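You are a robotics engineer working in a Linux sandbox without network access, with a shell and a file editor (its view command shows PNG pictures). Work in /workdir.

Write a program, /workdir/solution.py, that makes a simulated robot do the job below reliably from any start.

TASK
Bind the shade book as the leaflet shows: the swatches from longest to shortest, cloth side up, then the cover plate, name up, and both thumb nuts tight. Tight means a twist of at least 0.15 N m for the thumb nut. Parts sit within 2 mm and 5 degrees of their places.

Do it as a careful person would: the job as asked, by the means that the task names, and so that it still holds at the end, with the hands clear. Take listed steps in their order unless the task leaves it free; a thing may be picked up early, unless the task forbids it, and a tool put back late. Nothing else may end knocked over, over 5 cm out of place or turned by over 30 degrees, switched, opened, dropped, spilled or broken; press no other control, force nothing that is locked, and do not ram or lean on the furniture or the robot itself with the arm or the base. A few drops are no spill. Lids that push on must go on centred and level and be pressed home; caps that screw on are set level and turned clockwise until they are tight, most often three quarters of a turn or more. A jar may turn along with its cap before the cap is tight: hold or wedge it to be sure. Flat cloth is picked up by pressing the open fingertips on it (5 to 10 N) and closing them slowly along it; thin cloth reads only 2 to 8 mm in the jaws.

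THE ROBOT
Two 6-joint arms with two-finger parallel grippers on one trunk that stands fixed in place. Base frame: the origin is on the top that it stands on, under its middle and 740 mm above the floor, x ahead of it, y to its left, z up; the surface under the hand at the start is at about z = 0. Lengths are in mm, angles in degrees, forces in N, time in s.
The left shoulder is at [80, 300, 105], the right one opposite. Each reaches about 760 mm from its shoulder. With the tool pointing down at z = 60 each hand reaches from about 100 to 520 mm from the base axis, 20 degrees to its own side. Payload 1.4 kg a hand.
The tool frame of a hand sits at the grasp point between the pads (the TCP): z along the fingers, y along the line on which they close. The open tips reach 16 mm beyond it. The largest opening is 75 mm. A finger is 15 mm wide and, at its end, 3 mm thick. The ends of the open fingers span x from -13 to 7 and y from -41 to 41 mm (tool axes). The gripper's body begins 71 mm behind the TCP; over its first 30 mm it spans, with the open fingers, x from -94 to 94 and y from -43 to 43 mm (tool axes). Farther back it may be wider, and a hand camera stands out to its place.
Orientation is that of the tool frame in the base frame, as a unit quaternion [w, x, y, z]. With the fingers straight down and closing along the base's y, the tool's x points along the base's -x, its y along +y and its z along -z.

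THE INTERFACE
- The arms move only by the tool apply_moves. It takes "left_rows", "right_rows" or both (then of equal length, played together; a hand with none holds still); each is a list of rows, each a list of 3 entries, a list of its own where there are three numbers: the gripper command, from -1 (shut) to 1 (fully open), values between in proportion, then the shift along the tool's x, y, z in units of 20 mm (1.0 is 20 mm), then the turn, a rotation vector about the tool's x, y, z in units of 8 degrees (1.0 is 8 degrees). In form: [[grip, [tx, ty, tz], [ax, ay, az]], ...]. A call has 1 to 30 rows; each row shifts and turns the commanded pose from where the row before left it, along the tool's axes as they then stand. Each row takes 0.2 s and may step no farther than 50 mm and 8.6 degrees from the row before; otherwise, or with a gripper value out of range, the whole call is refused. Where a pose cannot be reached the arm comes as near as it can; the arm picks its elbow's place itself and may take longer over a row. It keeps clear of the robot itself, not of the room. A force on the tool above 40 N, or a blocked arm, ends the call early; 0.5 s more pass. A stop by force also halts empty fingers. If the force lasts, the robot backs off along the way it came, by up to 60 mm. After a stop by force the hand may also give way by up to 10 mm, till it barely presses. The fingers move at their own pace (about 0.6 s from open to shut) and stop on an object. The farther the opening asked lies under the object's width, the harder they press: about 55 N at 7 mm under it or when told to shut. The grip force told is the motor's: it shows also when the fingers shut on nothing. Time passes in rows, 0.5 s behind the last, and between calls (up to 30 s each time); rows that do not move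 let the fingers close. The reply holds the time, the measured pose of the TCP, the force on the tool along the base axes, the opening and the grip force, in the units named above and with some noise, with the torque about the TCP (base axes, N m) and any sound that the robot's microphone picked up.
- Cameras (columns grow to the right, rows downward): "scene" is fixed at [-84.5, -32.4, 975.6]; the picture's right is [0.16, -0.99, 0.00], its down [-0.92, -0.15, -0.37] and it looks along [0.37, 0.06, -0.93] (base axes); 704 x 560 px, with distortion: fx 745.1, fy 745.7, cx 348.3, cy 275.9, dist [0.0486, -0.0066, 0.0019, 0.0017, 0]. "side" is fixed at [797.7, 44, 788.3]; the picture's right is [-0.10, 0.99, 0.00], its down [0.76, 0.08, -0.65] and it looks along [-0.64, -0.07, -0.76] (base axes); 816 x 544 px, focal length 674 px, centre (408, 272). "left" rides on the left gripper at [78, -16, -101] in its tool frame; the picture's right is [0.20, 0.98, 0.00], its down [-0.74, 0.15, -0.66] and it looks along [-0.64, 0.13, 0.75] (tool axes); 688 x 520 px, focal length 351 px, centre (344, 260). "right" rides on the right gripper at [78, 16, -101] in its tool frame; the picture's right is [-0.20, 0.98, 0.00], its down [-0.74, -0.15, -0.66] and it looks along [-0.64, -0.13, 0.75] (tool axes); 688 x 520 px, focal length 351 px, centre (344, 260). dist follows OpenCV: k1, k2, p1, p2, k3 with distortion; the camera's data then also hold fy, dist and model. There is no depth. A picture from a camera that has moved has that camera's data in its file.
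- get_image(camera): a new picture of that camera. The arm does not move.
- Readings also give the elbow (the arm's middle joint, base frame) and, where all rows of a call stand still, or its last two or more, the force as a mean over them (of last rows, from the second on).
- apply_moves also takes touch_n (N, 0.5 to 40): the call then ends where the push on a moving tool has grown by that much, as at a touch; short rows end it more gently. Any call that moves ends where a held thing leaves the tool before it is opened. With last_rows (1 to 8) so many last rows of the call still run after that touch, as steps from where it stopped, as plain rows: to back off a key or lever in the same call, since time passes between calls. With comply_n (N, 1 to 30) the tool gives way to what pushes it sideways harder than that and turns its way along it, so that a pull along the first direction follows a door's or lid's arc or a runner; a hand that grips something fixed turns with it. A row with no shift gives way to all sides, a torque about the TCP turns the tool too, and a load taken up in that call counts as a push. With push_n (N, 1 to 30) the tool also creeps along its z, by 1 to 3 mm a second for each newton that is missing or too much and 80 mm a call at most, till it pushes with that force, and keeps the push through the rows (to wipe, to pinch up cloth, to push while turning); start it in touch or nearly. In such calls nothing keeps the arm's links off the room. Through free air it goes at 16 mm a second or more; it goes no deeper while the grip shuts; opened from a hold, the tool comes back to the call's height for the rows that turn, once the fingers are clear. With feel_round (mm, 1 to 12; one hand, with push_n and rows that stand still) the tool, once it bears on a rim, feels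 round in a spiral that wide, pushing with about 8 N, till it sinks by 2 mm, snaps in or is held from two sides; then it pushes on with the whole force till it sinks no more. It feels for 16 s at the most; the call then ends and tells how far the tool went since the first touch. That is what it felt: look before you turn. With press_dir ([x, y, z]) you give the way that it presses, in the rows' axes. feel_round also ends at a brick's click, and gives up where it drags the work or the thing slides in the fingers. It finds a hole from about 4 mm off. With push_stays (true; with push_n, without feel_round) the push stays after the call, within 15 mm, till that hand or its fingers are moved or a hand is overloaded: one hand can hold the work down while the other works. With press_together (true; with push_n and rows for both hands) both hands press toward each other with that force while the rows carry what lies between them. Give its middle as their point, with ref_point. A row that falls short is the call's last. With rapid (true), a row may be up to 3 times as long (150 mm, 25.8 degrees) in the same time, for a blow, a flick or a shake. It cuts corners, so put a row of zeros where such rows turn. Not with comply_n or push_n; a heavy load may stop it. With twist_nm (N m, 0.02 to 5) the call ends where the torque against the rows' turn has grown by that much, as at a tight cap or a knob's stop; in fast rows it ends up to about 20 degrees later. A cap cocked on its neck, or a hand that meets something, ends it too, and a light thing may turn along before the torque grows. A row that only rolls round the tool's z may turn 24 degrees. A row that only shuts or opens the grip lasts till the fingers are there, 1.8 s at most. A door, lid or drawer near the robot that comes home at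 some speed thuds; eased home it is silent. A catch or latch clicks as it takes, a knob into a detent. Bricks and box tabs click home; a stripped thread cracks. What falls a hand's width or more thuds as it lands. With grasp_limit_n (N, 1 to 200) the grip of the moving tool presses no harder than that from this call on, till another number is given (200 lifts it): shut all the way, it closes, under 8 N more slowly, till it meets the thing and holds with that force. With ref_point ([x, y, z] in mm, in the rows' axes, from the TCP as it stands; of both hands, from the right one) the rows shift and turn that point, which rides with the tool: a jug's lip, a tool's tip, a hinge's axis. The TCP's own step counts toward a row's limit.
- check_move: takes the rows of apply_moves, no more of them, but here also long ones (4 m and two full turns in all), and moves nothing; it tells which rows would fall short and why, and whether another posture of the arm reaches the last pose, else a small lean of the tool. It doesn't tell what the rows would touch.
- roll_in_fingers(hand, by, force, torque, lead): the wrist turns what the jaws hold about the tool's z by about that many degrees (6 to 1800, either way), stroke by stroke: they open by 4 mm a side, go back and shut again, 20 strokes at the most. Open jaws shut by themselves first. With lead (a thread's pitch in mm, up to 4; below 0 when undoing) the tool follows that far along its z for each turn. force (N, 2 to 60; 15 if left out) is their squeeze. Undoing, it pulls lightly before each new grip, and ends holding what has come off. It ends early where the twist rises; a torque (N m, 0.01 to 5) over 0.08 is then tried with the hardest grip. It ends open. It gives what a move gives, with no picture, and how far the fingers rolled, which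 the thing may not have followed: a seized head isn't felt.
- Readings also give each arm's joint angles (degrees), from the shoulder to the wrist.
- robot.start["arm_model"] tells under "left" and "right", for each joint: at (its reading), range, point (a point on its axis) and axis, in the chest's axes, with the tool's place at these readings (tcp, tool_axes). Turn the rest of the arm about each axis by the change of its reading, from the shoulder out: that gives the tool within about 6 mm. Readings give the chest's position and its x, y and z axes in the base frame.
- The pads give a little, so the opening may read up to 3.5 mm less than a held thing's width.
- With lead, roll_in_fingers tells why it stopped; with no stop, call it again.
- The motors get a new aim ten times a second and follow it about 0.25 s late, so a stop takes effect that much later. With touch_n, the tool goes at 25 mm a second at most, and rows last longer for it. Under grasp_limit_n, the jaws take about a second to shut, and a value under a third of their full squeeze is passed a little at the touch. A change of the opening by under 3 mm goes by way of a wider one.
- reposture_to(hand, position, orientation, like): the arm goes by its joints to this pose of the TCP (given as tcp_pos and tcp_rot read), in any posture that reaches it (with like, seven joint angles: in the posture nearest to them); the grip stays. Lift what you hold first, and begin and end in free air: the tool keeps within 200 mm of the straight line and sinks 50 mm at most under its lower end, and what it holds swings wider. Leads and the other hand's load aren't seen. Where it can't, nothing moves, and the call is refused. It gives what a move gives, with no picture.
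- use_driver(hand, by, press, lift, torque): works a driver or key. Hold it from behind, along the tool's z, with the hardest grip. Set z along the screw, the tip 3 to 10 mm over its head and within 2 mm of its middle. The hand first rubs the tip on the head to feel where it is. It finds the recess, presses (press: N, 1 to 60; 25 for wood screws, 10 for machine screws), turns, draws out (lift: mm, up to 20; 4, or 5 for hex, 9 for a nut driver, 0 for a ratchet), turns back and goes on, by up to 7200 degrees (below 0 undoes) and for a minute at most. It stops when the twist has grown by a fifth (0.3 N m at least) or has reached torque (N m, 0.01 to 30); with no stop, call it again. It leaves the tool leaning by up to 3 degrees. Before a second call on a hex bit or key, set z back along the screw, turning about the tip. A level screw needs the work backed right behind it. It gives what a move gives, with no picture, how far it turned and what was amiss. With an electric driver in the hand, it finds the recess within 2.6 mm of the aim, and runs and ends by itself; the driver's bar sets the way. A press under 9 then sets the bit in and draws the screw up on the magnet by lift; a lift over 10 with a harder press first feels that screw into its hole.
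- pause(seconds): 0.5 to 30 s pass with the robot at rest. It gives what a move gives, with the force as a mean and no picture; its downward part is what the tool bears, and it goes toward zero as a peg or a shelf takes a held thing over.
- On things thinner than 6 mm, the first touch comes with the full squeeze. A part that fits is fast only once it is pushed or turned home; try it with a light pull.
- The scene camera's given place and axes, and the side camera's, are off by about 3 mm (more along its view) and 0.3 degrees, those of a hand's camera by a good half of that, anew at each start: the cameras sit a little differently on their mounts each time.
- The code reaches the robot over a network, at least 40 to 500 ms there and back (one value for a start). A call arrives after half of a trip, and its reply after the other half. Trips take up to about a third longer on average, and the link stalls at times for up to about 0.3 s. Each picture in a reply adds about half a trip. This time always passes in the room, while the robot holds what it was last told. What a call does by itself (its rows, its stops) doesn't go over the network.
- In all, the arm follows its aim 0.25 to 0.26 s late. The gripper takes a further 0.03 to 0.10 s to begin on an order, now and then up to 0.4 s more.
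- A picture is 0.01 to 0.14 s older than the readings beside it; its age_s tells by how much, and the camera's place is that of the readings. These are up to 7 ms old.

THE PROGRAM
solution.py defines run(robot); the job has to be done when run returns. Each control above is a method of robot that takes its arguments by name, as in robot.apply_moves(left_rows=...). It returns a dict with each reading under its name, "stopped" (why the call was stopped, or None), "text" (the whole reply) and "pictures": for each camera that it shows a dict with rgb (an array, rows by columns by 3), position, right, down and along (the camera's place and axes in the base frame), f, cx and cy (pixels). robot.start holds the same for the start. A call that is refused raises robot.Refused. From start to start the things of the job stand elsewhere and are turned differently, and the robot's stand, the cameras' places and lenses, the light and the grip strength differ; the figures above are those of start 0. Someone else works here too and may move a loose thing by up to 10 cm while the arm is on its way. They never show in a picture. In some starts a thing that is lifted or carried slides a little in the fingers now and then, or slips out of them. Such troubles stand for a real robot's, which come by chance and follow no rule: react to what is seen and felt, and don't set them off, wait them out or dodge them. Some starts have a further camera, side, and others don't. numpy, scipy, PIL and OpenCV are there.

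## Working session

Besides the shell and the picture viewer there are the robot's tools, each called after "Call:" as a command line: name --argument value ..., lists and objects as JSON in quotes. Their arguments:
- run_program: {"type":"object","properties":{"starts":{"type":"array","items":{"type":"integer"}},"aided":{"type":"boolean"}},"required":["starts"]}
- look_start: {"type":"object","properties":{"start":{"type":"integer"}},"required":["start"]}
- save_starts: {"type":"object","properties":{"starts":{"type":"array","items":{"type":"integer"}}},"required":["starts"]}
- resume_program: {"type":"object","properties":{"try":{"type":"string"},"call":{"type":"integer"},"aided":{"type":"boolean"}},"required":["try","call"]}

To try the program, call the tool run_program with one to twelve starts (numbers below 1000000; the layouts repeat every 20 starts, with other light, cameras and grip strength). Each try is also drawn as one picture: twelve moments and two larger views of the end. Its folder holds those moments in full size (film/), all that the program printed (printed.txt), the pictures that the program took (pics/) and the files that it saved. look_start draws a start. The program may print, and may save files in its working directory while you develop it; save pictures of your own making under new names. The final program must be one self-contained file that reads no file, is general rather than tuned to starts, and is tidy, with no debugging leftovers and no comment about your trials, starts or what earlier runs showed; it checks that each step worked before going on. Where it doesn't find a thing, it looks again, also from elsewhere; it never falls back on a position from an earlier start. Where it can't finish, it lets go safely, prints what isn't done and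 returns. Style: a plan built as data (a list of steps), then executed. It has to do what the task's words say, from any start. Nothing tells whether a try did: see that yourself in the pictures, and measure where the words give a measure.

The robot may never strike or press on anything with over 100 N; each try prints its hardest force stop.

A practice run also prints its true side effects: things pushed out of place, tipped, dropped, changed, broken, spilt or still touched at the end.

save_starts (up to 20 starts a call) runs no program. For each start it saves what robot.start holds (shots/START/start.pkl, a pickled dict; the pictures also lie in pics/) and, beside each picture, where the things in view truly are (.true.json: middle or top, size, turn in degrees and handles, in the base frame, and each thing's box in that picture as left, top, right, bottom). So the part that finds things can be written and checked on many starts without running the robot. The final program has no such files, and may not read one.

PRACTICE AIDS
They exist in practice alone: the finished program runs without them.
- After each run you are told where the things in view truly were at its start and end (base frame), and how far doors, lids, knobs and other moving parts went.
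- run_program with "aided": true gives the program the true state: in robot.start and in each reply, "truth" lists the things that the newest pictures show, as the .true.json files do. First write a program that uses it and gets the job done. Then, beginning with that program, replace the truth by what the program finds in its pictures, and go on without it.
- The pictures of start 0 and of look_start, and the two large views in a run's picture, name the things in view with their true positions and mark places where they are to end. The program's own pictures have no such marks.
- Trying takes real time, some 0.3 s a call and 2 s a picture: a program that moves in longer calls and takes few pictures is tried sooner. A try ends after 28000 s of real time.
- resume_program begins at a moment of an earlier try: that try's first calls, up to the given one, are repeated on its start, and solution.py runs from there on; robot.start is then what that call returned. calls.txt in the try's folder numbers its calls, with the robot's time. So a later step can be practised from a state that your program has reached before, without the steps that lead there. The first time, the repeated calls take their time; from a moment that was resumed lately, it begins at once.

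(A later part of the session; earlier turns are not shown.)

View /workdir/pics/m0.png

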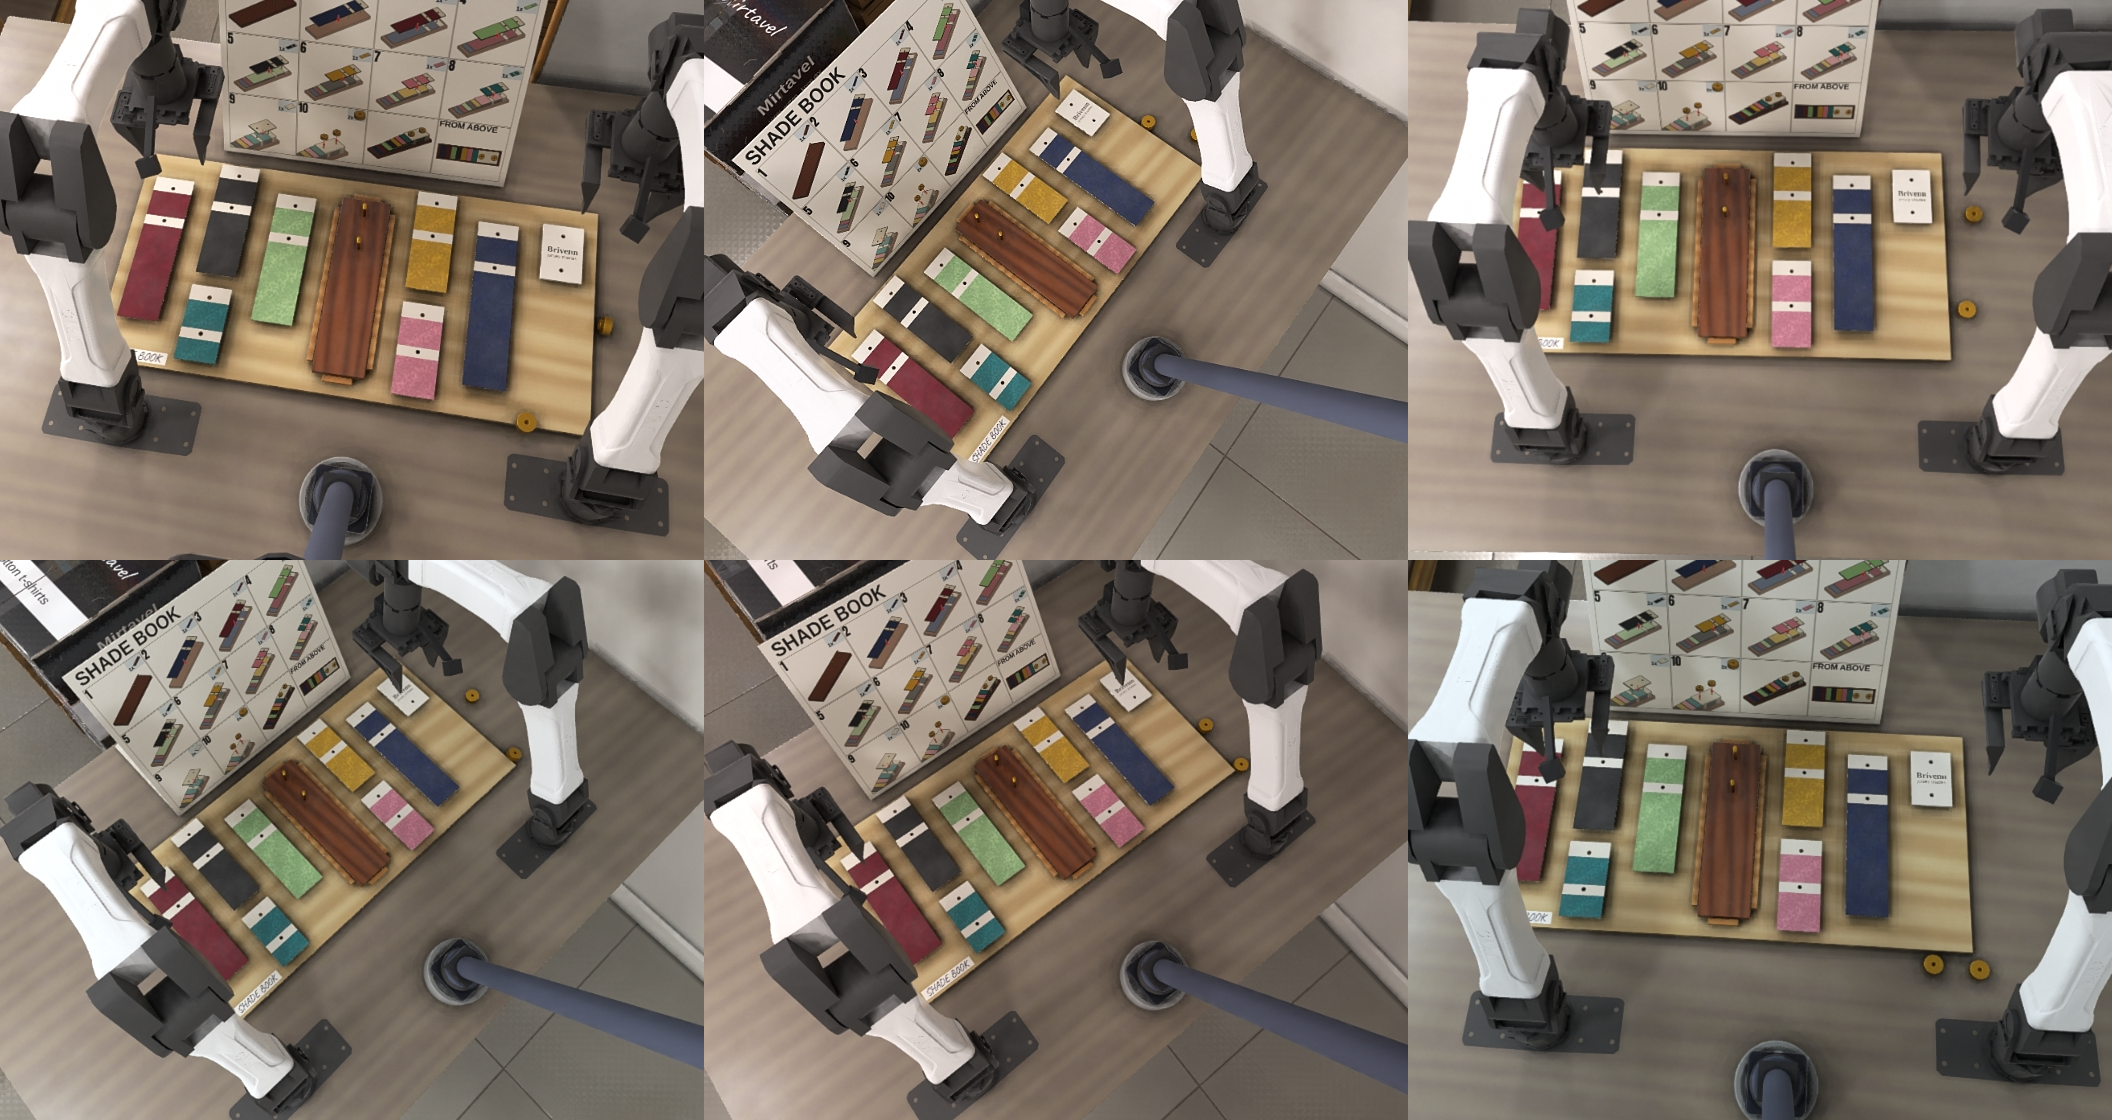

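View /workdir/pics/m1.png

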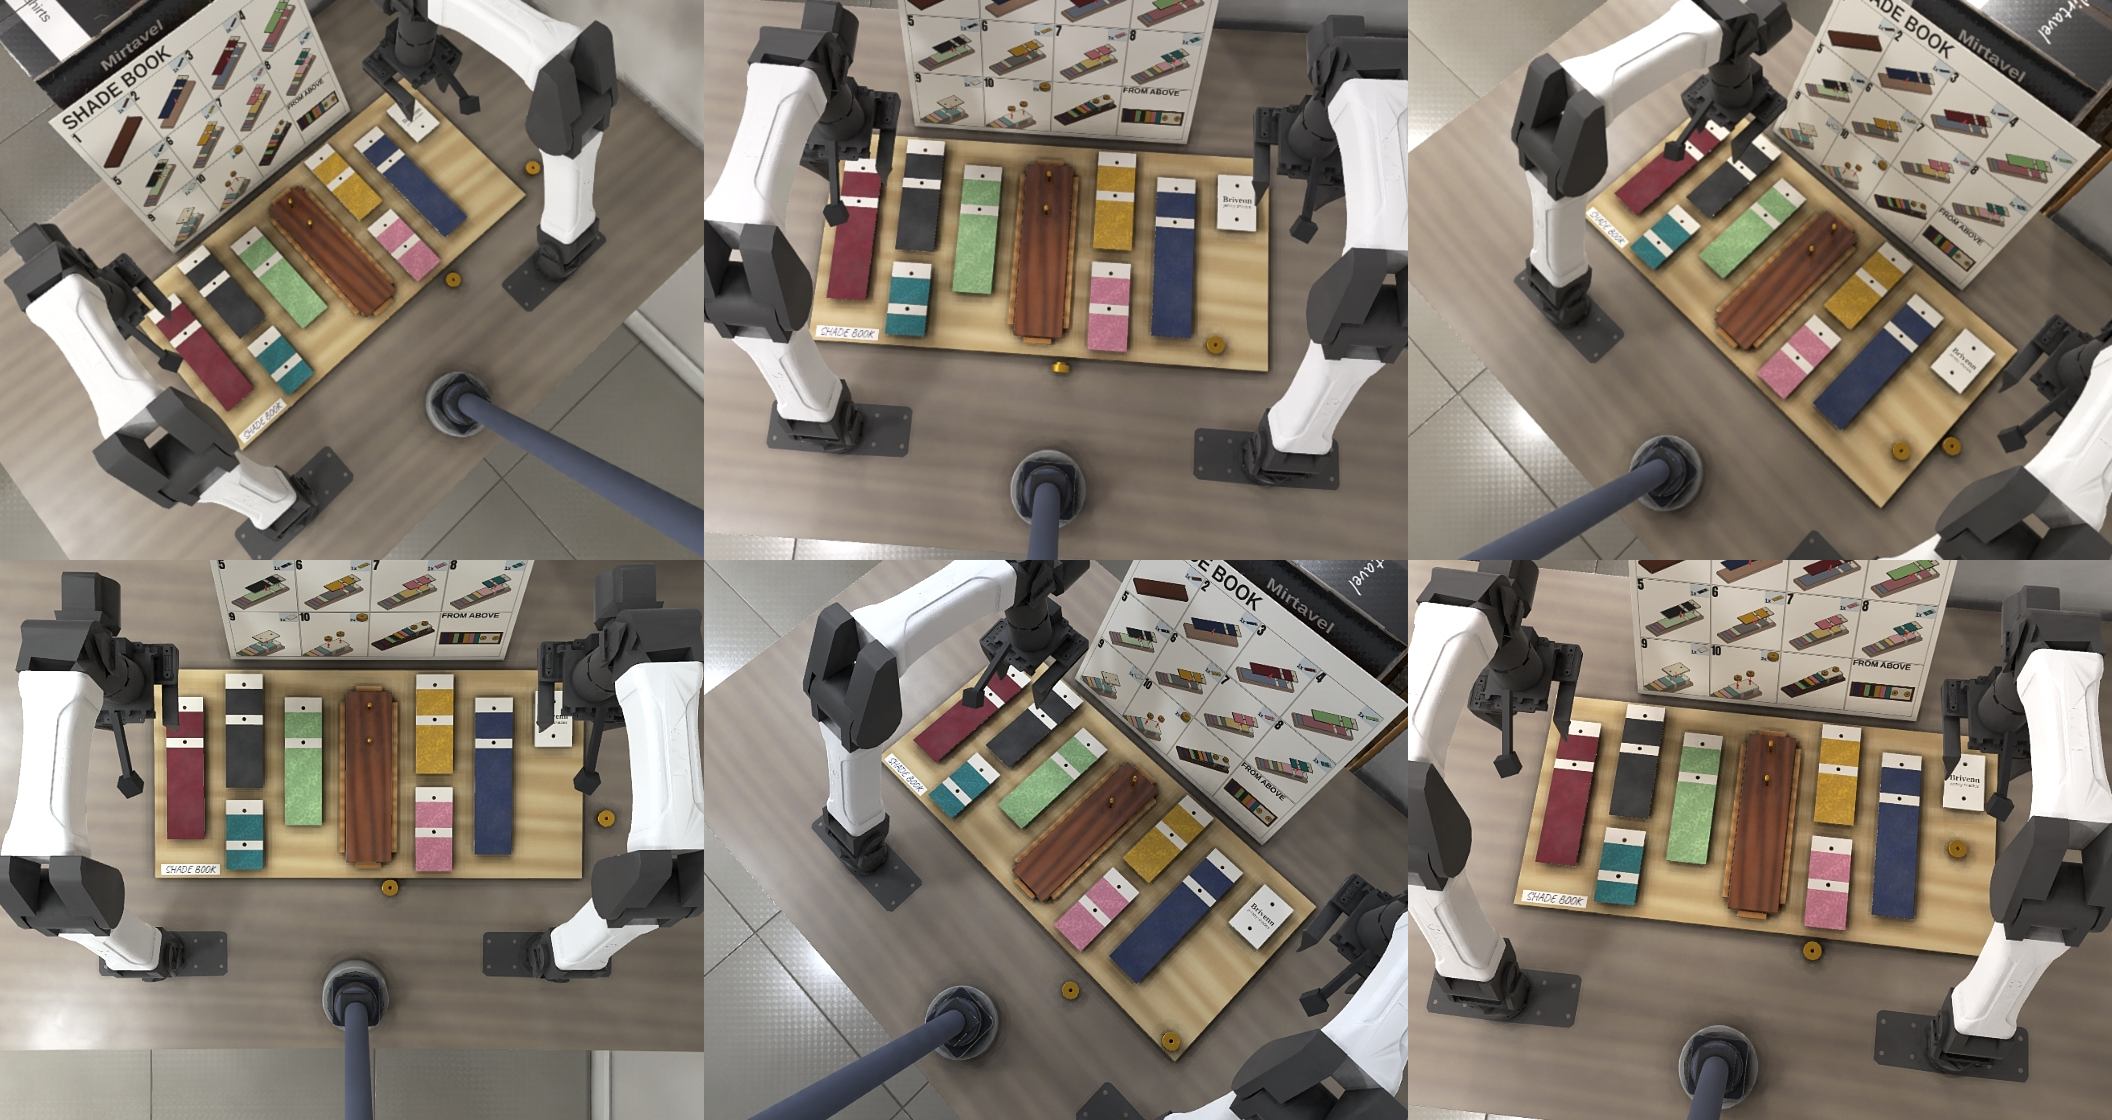

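View /workdir/pics/m2.png

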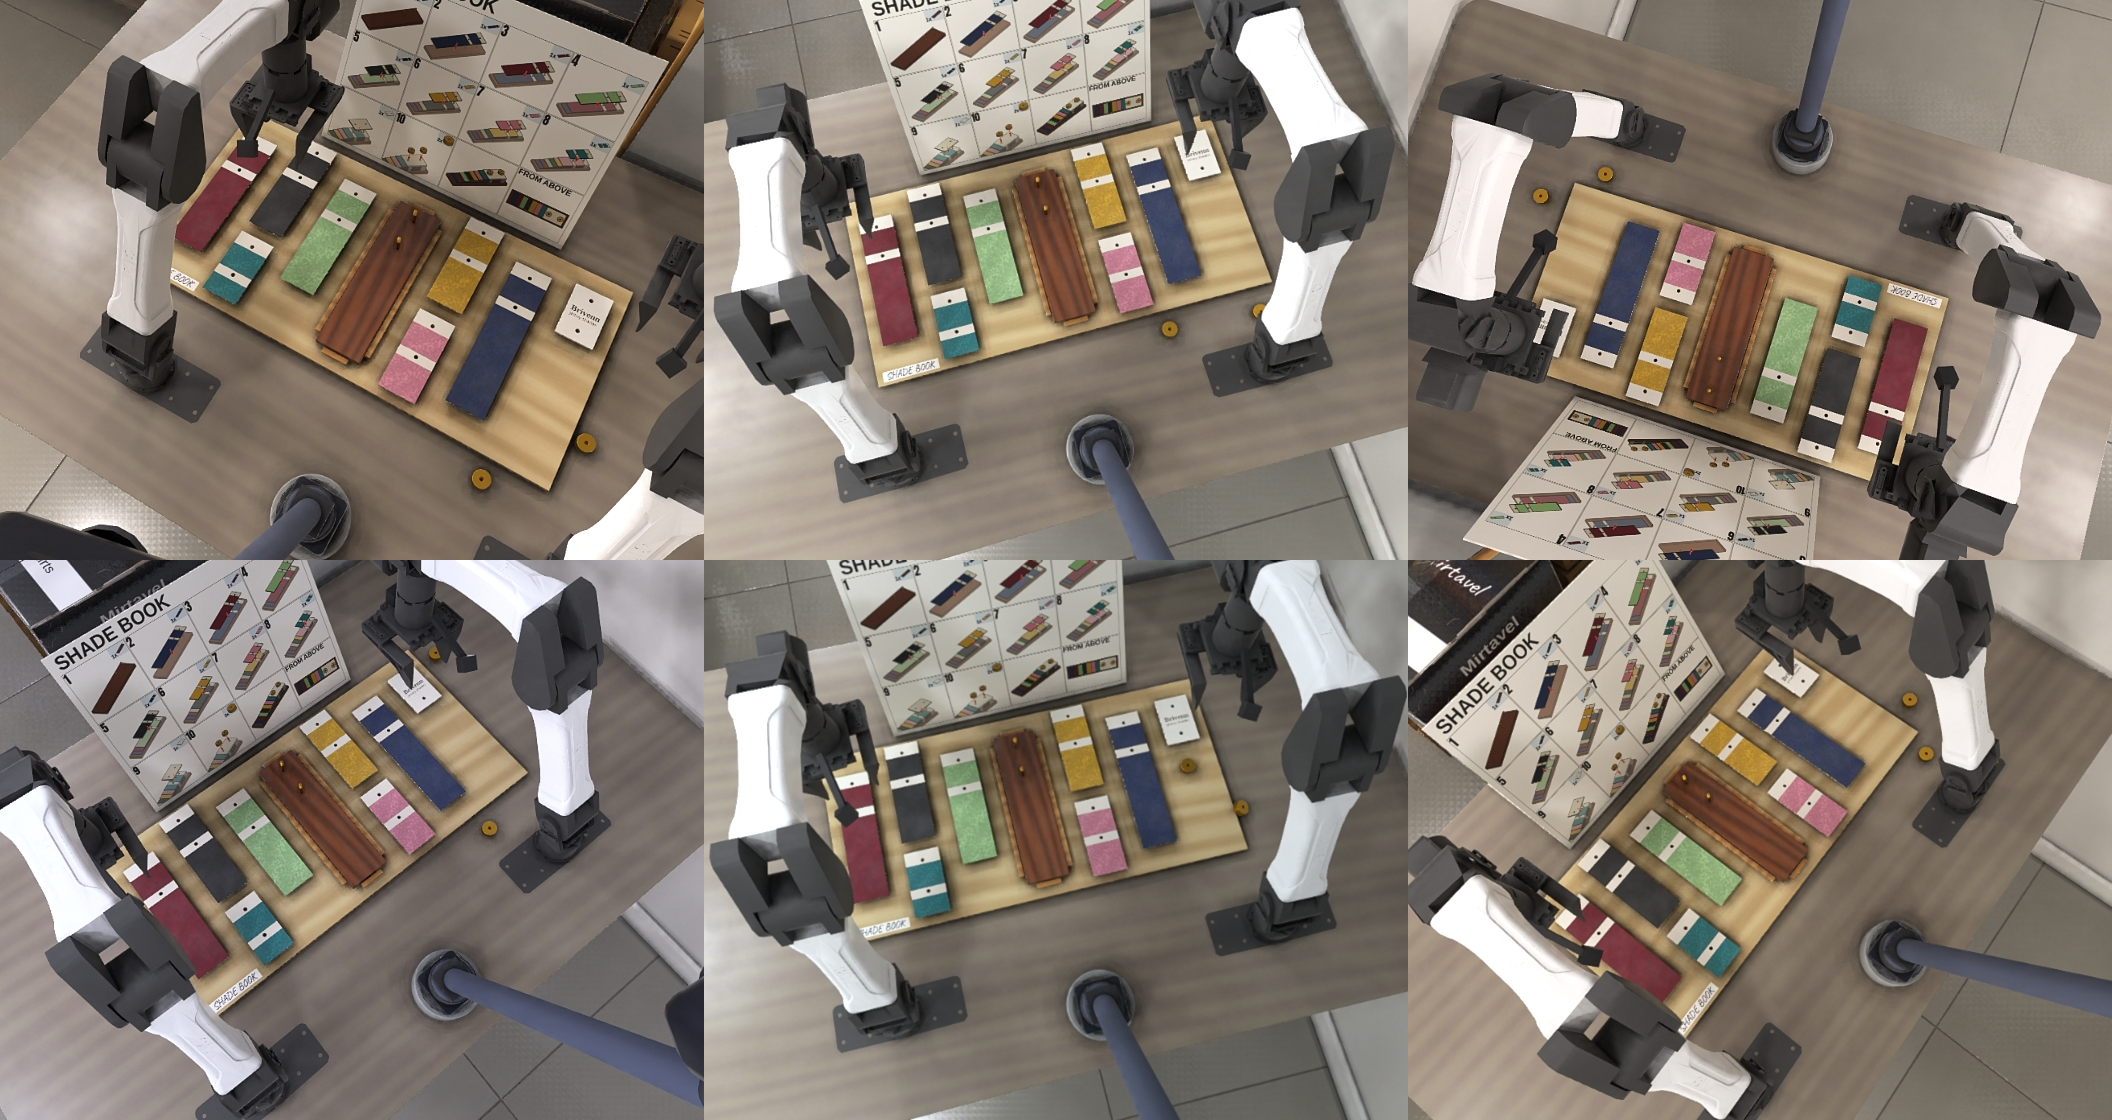

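Call:
look_start --start 7

```text
t: 0.0
left_tcp_pos: [397.9, 292.9, 107.5]
left_tcp_rot: [-0.004, -0.003, 1.0, -0.008]
left_ft_force: [0.0, 0.2, -0.7]
left_ft_torque: [0.04, -0.04, -0.01]
left_finger_gap: 75.1
left_gripper_force: 0.0
left_joint angles: [0.6, 25.0, 0.0, 78.0, 77.4, 89.1, 1.0]
left_elbow: [192.0, 298.9, 344.1]
right_tcp_pos: [397.9, -292.9, 120.9]
right_tcp_rot: [-0.011, 0.002, 1.0, 0.008]
right_ft_force: [0.4, -0.8, -0.6]
right_ft_torque: [-0.02, 0.0, 0.01]
right_finger_gap: 75.0
right_gripper_force: 0.0
right_joint angles: [0.6, 26.0, 0.0, 73.7, 81.5, 89.1, 0.9]
right_elbow: [197.5, -296.4, 343.5]
chest position: [0.0, -0.2, 105.1]
chest axes: [[1.0, 0.0, 0.0], [0.0, 1.0, 0.0], [0.0, 0.0, 1.0]]
pictures: runs/002_start7/pics/000_scene.png, runs/002_start7/pics/000_right.png, runs/002_start7/pics/000_left.png, runs/002_start7/pics/000_side.png
```

View /workdir/runs/002_start7/pics/000_side.png

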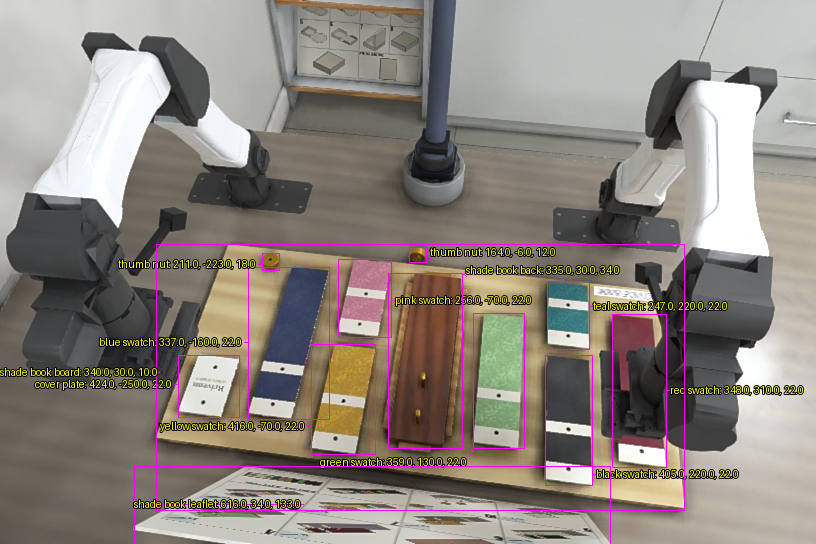

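```bash
cd /workdir; python3 -c "
import cv2,numpy as np
a=cv2.imread('shots/0/pics/000_side.png')[230:480,160:560]
b=cv2.imread('shots/0/pics/000_scene.png')[180:440,280:640]
cv2.imwrite('pics/z0.png',np.vstack([cv2.resize(a,(1400,875),interpolation=cv2.INTER_CUBIC),cv2.resize(b,(1400,1011),interpolation=cv2.INTER_CUBIC)]))
"; cat shots/7/pics/000_left.true.json; ls runs/002_start7 runs/002_start7/*
```

```text
{"time_s": 0.0, "things": [{"name": "blue swatch", "centre": [337.0, -160.0, 22.0], "size": [56.0, 238.0, 3.0], "yaw": -90.0, "tilt": 0, "foot_top_z": [20.0, 23.0]}, {"name": "red swatch", "centre": [348.0, 310.0, 22.0], "size": [56.0, 216.0, 3.0], "yaw": -90.0, "tilt": 0, "foot_top_z": [20.0, 23.0], "box": [309, 0, 478, 240]}, {"name": "green swatch", "centre": [359.0, 130.0, 22.0], "size": [56.0, 194.0, 3.0], "yaw": -90.0, "tilt": 0, "foot_top_z": [20.0, 23.0], "box": [0, 0, 110, 197]}, {"name": "black swatch", "centre": [405.0, 220.0, 22.0], "size": [56.0, 172.0, 3.0], "yaw": -90.0, "tilt": 0, "foot_top_z": [20.0, 23.0], "box": [133, 0, 267, 260]}, {"name": "yellow swatch", "centre": [416.0, -70.0, 22.0], "size": [56.0, 150.0, 3.0], "yaw": -90.0, "tilt": 0, "foot_top_z": [20.0, 23.0]}, {"name": "pink swatch", "centre": [256.0, -70.0, 22.0], "size": [56.0, 128.0, 3.0], "yaw": -90.0, "tilt": 0, "foot_top_z": [20.0, 23.0]}, {"name": "teal swatch", "centre": [247.0, 220.0, 22.0], "size": [56.0, 106.0, 3.0], "yaw": -90.0, "tilt": 0, "foot_top_z": [20.0, 23.0]}, {"name": "cover plate", "centre": [424.0, -250.0, 22.0], "size": [56.0, 84.0, 4.0], "yaw": -90.0, "tilt": 0, "foot_top_z": [20.0, 24.0]}, {"name": "thumb nut", "centre": [164.0, -6.0, 12.0], "size": [25.0, 25.0, 14.0], "yaw": 89.0, "tilt": 90, "foot_top_z": [-5.0, 28.0]}, {"name": "thumb nut", "centre": [211.0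, -223.0, 18.0], "size": [25.0, 25.0, 14.0], "yaw": 87.0, "tilt": 0, "foot_top_z": [11.0, 25.0]}, {"name": "shade book back", "centre": [335.0, 30.0, 34.0], "size": [70.0, 260.0, 46.0], "yaw": -90.0, "tilt": 0, "foot_top_z": [11.0, 57.0]}, {"name": "shade book board", "centre": [340.0, 30.0, 10.0], "size": [660.0, 320.0, 20.0], "yaw": -90.0, "tilt": 0, "foot_top_z": [0.0, 20.0], "box": [0, 0, 516, 277]}, {"name": "shade book leaflet", "centre": [616.0, 34.0, 133.0], "size": [420.0, 193.0, 265.0], "yaw": -90.0, "tilt": 0, "foot_top_z": [0.0, 265.0], "box": [0, 235, 254, 520]}]}runs/002_start7:
pics

runs/002_start7/pics:
000_left.json
000_left.png
000_right.json
000_right.png
000_scene.json
000_scene.png
000_side.json
000_side.png
```

View /workdir/pics/z0.png

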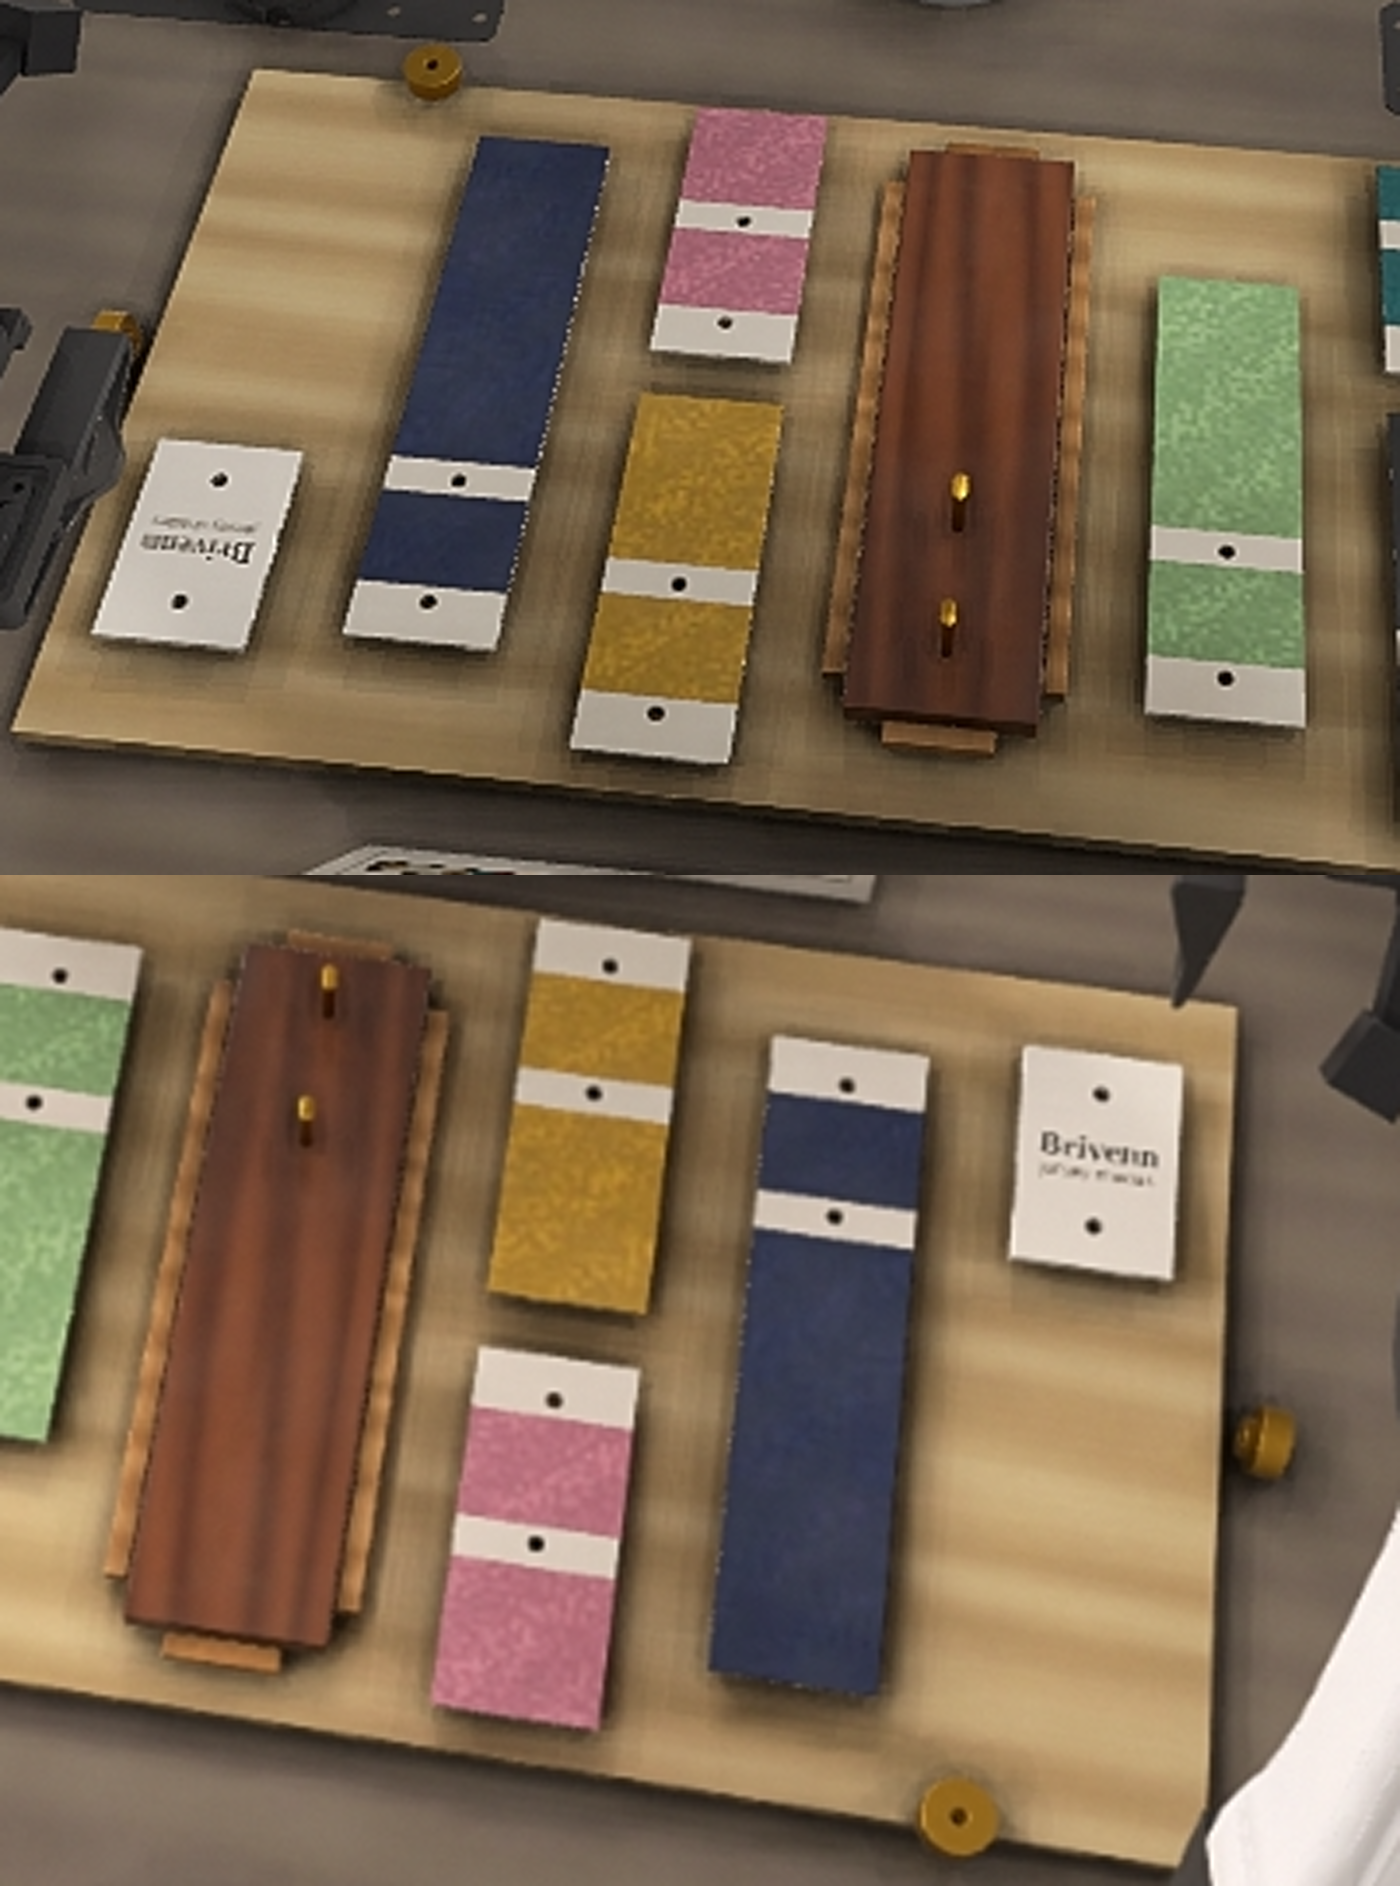

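```bash
mkdir -p /workdir/dev && cd /workdir/dev; cat > kin.py <<'E'
import numpy as np
from scipy.spatial.transform import Rotation as Rot
def rotv(v): return Rot.from_rotvec(v).as_matrix()
def logr(R): return Rot.from_matrix(R).as_rotvec()
def quat(q): return Rot.from_quat([q[1],q[2],q[3],q[0]]).as_matrix()
DOWN=np.diag([-1.,1,-1])
def orient(yaw,tilt):
    return rotv([0,0,np.radians(yaw)])@rotv([0,-np.radians(tilt),0])@DOWN
class Chain:
    def __init__(s,m,chest):
        k=[0,1,3,4,5,6]
        s.at=np.radians(np.array(m['at'])[k]); s.rng=np.radians(np.array(m['range'])[k])
        s.pt=np.array(m['point'])[k]+chest; s.ax=np.array(m['axis'])[k]; s.ax/=np.linalg.norm(s.ax,axis=1)[:,None]
        s.p0=np.array(m['tcp'])+chest; s.R0=Rot.from_matrix(np.array(m['tool_axes']).T).as_matrix()
    def fk(s,q):
        R=np.eye(3); t=np.zeros(3); A=[];P=[]
        for i in range(6):
            A.append(R@s.ax[i]); P.append(R@s.pt[i]+t)
            r=rotv(s.ax[i]*(q[i]-s.at[i])); t=t+R@(s.pt[i]-r@s.pt[i]); R=R@r
        p=R@s.p0+t; A=np.array(A);P=np.array(P)
        return p,R@s.R0,np.vstack([np.cross(A,p-P).T,A.T]),P
    def ik(s,p,R,q=None):
        q=s.at.copy() if q is None else q.copy()
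        W=np.array([1,1,1,200,200,200.])
        for i in range(60):
            a,B,J,_=s.fk(q); e=np.r_[p-a,logr(R@B.T)]*W
            if np.linalg.norm(e)<1e-2: break
            J=J*W[:,None]; dq=np.linalg.solve(J.T@J+25*np.eye(6),J.T@e)
            dq*=min(1,0.3/np.abs(dq).max())
            q=np.clip(q+dq,s.rng[:,0],s.rng[:,1]); q[2]=max(q[2],np.radians(14))
        return q,np.linalg.norm(e)
E
cat > t1.py <<'E'
import pickle
from kin import *
d=pickle.load(open('../shots/0/start.pkl','rb'))
np.set_printoptions(precision=0,suppress=True)
C={h:Chain(d['arm_model'][h],np.array(d['chest position'])) for h in('left','right')}
print(C['left'].R0,quat(d['left_tcp_rot']),orient(0,20)@[0,0,1]*100)
for h,y in(('right',-20),('right',30),('right',80),('left',-20),('left',80)):
  for x in(423,380):
    for tilt in(0,10,20,30):
        q,e=C[h].ik(np.array([x,y,85.]),orient(0,tilt)); print(h,x,y,tilt,np.degrees(q),round(e,1))
E
python3 t1.py
```

```text
[[-1. -0. -0.]
 [-0.  1. -0.]
 [ 0. -0. -1.]] [[-1. -0. -0.]
 [-0.  1. -0.]
 [ 0. -0. -1.]] [ 34.   0. -94.]
right 423 -20 0 [35. 64. 14. 88. 90. 35.] 65.7
right 423 -20 10 [37. 46. 48. 78. 96. 36.] 0.0
right 423 -20 20 [ 39.  36.  66.  62. 102.  37.] 0.0
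right 423 -20 30 [ 41.  28.  81.  48. 109.  37.] 0.0
right 380 -20 0 [38. 46. 49. 85. 90. 38.] 0.0
right 380 -20 10 [40. 36. 66. 71. 96. 40.] 0.0
right 380 -20 20 [ 43.  28.  79.  59. 103.  41.] 0.0
right 380 -20 30 [ 46.  21.  90.  47. 111.  41.] 0.0
right 423 30 0 [39. 71. 14. 88. 90. 40.] 60.6
right 423 30 10 [41. 65. 14. 88. 97. 41.] 29.0
right 423 30 20 [ 44.  46.  48.  71. 104.  42.] 0.0
right 423 30 30 [ 46.  37.  66.  55. 111.  42.] 0.0
right 380 30 0 [42. 68. 14. 88. 90. 42.] 66.5
right 380 30 10 [45. 47. 47. 79. 97. 44.] 0.0
right 380 30 20 [ 47.  37.  64.  65. 105.  46.] 0.0
right 380 30 30 [ 50.  30.  77.  53. 113.  46.] 0.0
right 423 80 0 [43. 77. 14. 88. 90. 44.] 107.7
right 423 80 10 [45. 72. 14. 88. 97. 45.] 70.3
right 423 80 20 [ 48.  67.  14.  88. 105.  46.] 29.9
right 423 80 30 [ 50.  50.  44.  66. 113.  46.] 0.0
right 380 80 0 [46. 71. 14. 88. 90. 47.] 62.3
right 380 80 10 [49. 66. 14. 88. 97. 48.] 29.3
right 380 80 20 [ 51.  51.  40.  76. 105.  50.] 0.0
right 380 80 30 [ 54.  41.  59.  61. 114.  50.] 0.0
left 423 -20 0 [38. 69. 14. 88. 90. 39.] 53.4
left 423 -20 10 [40. 63. 16. 88. 96. 40.] 30.2
left 423 -20 20 [ 43.  44.  52.  69. 103.  41.] 0.0
left 423 -20 30 [ 45.  35.  69.  54. 111.  41.] 0.0
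left 380 -20 0 [41. 62. 18. 88. 90. 41.] 64.3
left 380 -20 10 [44. 44. 52. 77. 97. 43.] 0.0
left 380 -20 20 [ 46.  35.  67.  64. 104.  45.] 0.0
left 380 -20 30 [ 49.  28.  80.  52. 112.  45.] 0.0
left 423 80 0 [28. 47. 47. 86. 90. 28.] 0.0
left 423 80 10 [30. 36. 66. 70. 95. 30.] 0.0
left 423 80 20 [ 32.  26.  81.  56. 101.  31.] 0.0
left 423 80 30 [ 35.  19.  93.  42. 107.  31.] 0.0
left 380 80 0 [31. 35. 67. 77. 90. 31.] 0.0
left 380 80 10 [33. 26. 80. 65. 95. 33.] 0.0
left 380 80 20 [ 36.  19.  92.  53. 102.  34.] 0.0
left 380 80 30 [ 39.  12. 102.  42. 108.  35.] 0.0
```

```bash
cd /workdir/dev; cat > e1.py <<'E'
import pickle,time
np.set_printoptions(precision=1,suppress=True,linewidth=200)
def run(robot):
    print([a for a in dir(robot) if not a.startswith('_')])
    def show(tag,r):
        R=quat(r['right_tcp_rot'])
        print(tag,r['t'],r['right_tcp_pos'],np.degrees(logr(R@DOWN.T)),r['right_joint angles'],r['right_ft_force'],r['right_finger_gap'],r['stopped'],list(r.get('pictures',{})))
    show('start',robot.start)
    z=[1,[0,0,0],[0,0,0]]
    r=robot.apply_moves(right_rows=[z]); show('zero',r); print(r['text'])
    for i in range(3):
        r=robot.apply_moves(right_rows=[z]*3); show('zero',r)
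    for name,v in [('up20',[0,0,-1]),('up20',[0,0,-1]),('back20',[1,0,0]),('back20',[1,0,0]),('y20',[0,1,0]),('y20',[0,1,0])]+[('y1',[0,.05,0])]*4+[('y-1',[0,-.05,0])]*8+[('x1',[.05,0,0])]*5+[('x-1',[-.05,0,0])]*8+[('z1',[0,0,.05])]*6+[('z-1',[0,0,-.05])]*8:
        r=robot.apply_moves(right_rows=[[1,v,[0,0,0]],z]); show(name,r)
    r=robot.pause(seconds=2); show('pause',r); print(r['text'])
    r=robot.get_image(camera='right'); print(r.keys(), r['text'])
    r=robot.check_move(right_rows=[[1,[-10,10,0],[0,0,0]]]); print(r)
    r=robot.check_move(right_rows=[[1,[1,1,0],[0,0,0]]]); print(r)
    for g in(0.5,0,-0.5,-1):
        r=robot.apply_moves(right_rows=[[g,[0,0,0],[0,0,0]]]*2); show(g,r)
        robot.get_image(camera='right')
    r=robot.roll_in_fingers(hand='right',by=90); show('roll',r); print(r['text'])
E
cat kin.py e1.py > ../solution.py
```

```text
(no output)
```

Call:
run_program --starts '[1]'

```text
start 1: the program ran to its end; ended at 60 s after 62 calls; force stops 0; side effects: none; picture: runs/003_start1/film.png
truly, at the start (base frame, mm): blue swatch middle [287.0, -210.0, 22.0], turned -90.0 degrees; red swatch middle [298.0, 260.0, 22.0], turned -90.0 degrees; green swatch middle [309.0, 80.0, 22.0], turned -90.0 degrees; black swatch middle [355.0, 170.0, 22.0], turned -90.0 degrees; yellow swatch middle [366.0, -120.0, 22.0], turned -90.0 degrees; pink swatch middle [206.0, -120.0, 22.0], turned -90.0 degrees; teal swatch middle [197.0, 170.0, 22.0], turned -90.0 degrees; cover plate middle [374.0, -300.0, 22.0], turned -90.0 degrees; thumb nut middle [270.0, -364.0, 7.0], turned 61.0 degrees; thumb nut middle [184.0, -398.0, 7.0], turned 85.0 degrees; shade book leaflet middle [568.0, -44.0, 133.0], turned -91.0 degrees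; shade book back middle [285.0, -20.0, 34.0], turned -90.0 degrees; shade book board middle [290.0, -20.0, 10.0], turned -90.0 degrees
truly, at the end (base frame, mm): blue swatch middle [287.0, -210.0, 22.0], turned -90.0 degrees; red swatch middle [298.0, 260.0, 22.0], turned -90.0 degrees; green swatch middle [309.0, 80.0, 22.0], turned -90.0 degrees; black swatch middle [355.0, 170.0, 22.0], turned -90.0 degrees; yellow swatch middle [366.0, -120.0, 22.0], turned -90.0 degrees; pink swatch middle [206.0, -120.0, 22.0], turned -90.0 degrees; teal swatch middle [197.0, 170.0, 22.0], turned -90.0 degrees; cover plate middle [374.0, -300.0, 22.0], turned -90.0 degrees; thumb nut middle [270.0, -364.0, 7.0], turned 61.0 degrees; thumb nut middle [184.0, -398.0, 7.0], turned 85.0 degrees; shade book back middle [285.0, -20.0, 34.0], turned -90.0 degrees; shade book board middle [290.0, -20.0, 10.0], turned -90.0 degrees; shade book leaflet middle [568.0, -44.0, 133.0], turned -91.0 degrees
78.7, 89.2, 1.0]
left_elbow: [191.3, 297.5, 344.8]
right_tcp_pos: [360.5, -255.5, 151.1]
right_tcp_rot: [-0.004, 0.004, 1.0, 0.009]
right_ft_force: [-2.9, -0.2, -2.6]
right_mean force: [-2.73, 0.06, -2.11]
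right_ft_torque: [-0.02, -0.02, 0.0]
right_finger_gap: 75.2
right_gripper_force: 0.0
right_joint angles: [6.8, 17.4, 0.0, 78.7, 84.3, 89.0, 7.3]
right_elbow: [159.9, -287.1, 357.2]
chest position: [0.1, -0.2, 105.2]
chest axes: [[1.0, 0.0, 0.0], [0.0, 1.0, 0.0], [0.0, 0.0, 1.0]]
dict_keys(['stopped', 'text', 'taken', 'pictures']) taken
{'stopped': None, 'text': 'right hand would fall short: row 1 (row 1: joint 4 at its end (1 is at the shoulder); short by 236.0 mm and 0.0 degrees; no clear posture reaches the last pose from here)', 'right hand would fall short': 'row 1 (row 1: joint 4 at its end (1 is at the shoulder); short by 236.0 mm and 0.0 degrees; no clear posture reaches the last pose from here)', 'pictures': {}}
{'stopped': None, 'text': 'every row is in reach', 'every row is in reach': '', 'pictures': {}}
0.5 53.4 [360.7, -255.5, 151.2] [ 1.   0.3 -0.5] [6.8, 17.4, 0.0, 78.7, 84.3, 89.0, 7.3] [-2.7, 0.7, -2.9] 56.0 None []
0 54.7 [360.8, -255.7, 151.3] [ 1.   0.3 -0.5] [6.7, 17.3, 0.0, 78.7, 84.3, 89.0, 7.3] [-1.6, -0.8, -1.8] 38.2 None []
-0.5 56.1 [360.9, -255.6, 151.4] [ 1.   0.3 -0.5] [6.8, 17.3, 0.0, 78.6, 84.3, 89.0, 7.2] [-1.5, 0.2, -1.0] 19.1 None []
-1 57.4 [360.9, -255.6, 151.5] [ 1.   0.3 -0.5] [6.7, 17.3, 0.0, 78.6, 84.3, 89.0, 7.2] [-1.4, 0.7, -0.6] 0.0 None []
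roll 59.6 [361.0, -255.9, 151.1] [ 1.   0.2 -0.5] [6.7, 17.3, 0.0, 78.6, 84.3, 89.0, 7.2] [-1.1, 0.5, -1.0] 0.0 the jaws are shut, and hold nothing []
t: 59.6
left_tcp_pos: [397.7, 293.0, 113.4]
left_tcp_rot: [-0.004, -0.003, 1.0, -0.007]
left_ft_force: [-0.4, 0.1, 0.2]
left_mean force: [0.1, 0.18, 0.02]
left_ft_torque: [0.0, 0.0, -0.02]
left_finger_gap: 75.0
left_gripper_force: 0.0
left_joint angles: [0.6, 25.0, 0.0, 76.8, 78.7, 89.2, 1.0]
left_elbow: [191.3, 297.5, 344.8]
right_tcp_pos: [361.0, -255.9, 151.1]
right_tcp_rot: [-0.002, 0.004, 1.0, 0.009]
right_ft_force: [-1.1, 0.5, -1.0]
right_mean force: [-1.02, 0.29, -1.21]
right_ft_torque: [0.03, -0.06, -0.08]
right_finger_gap: 0.0
right_gripper_force: 43.6
right_joint angles: [6.7, 17.3, 0.0, 78.6, 84.3, 89.0, 7.2]
right_elbow: [159.9, -287.1, 357.2]
chest position: [0.1, -0.2, 105.2]
chest axes: [[1.0, 0.0, 0.0], [0.0, 1.0, 0.0], [0.0, 0.0, 1.0]]
fingers rolled: 0.0
strokes: 0
stopped: the jaws are shut, and hold nothing
```

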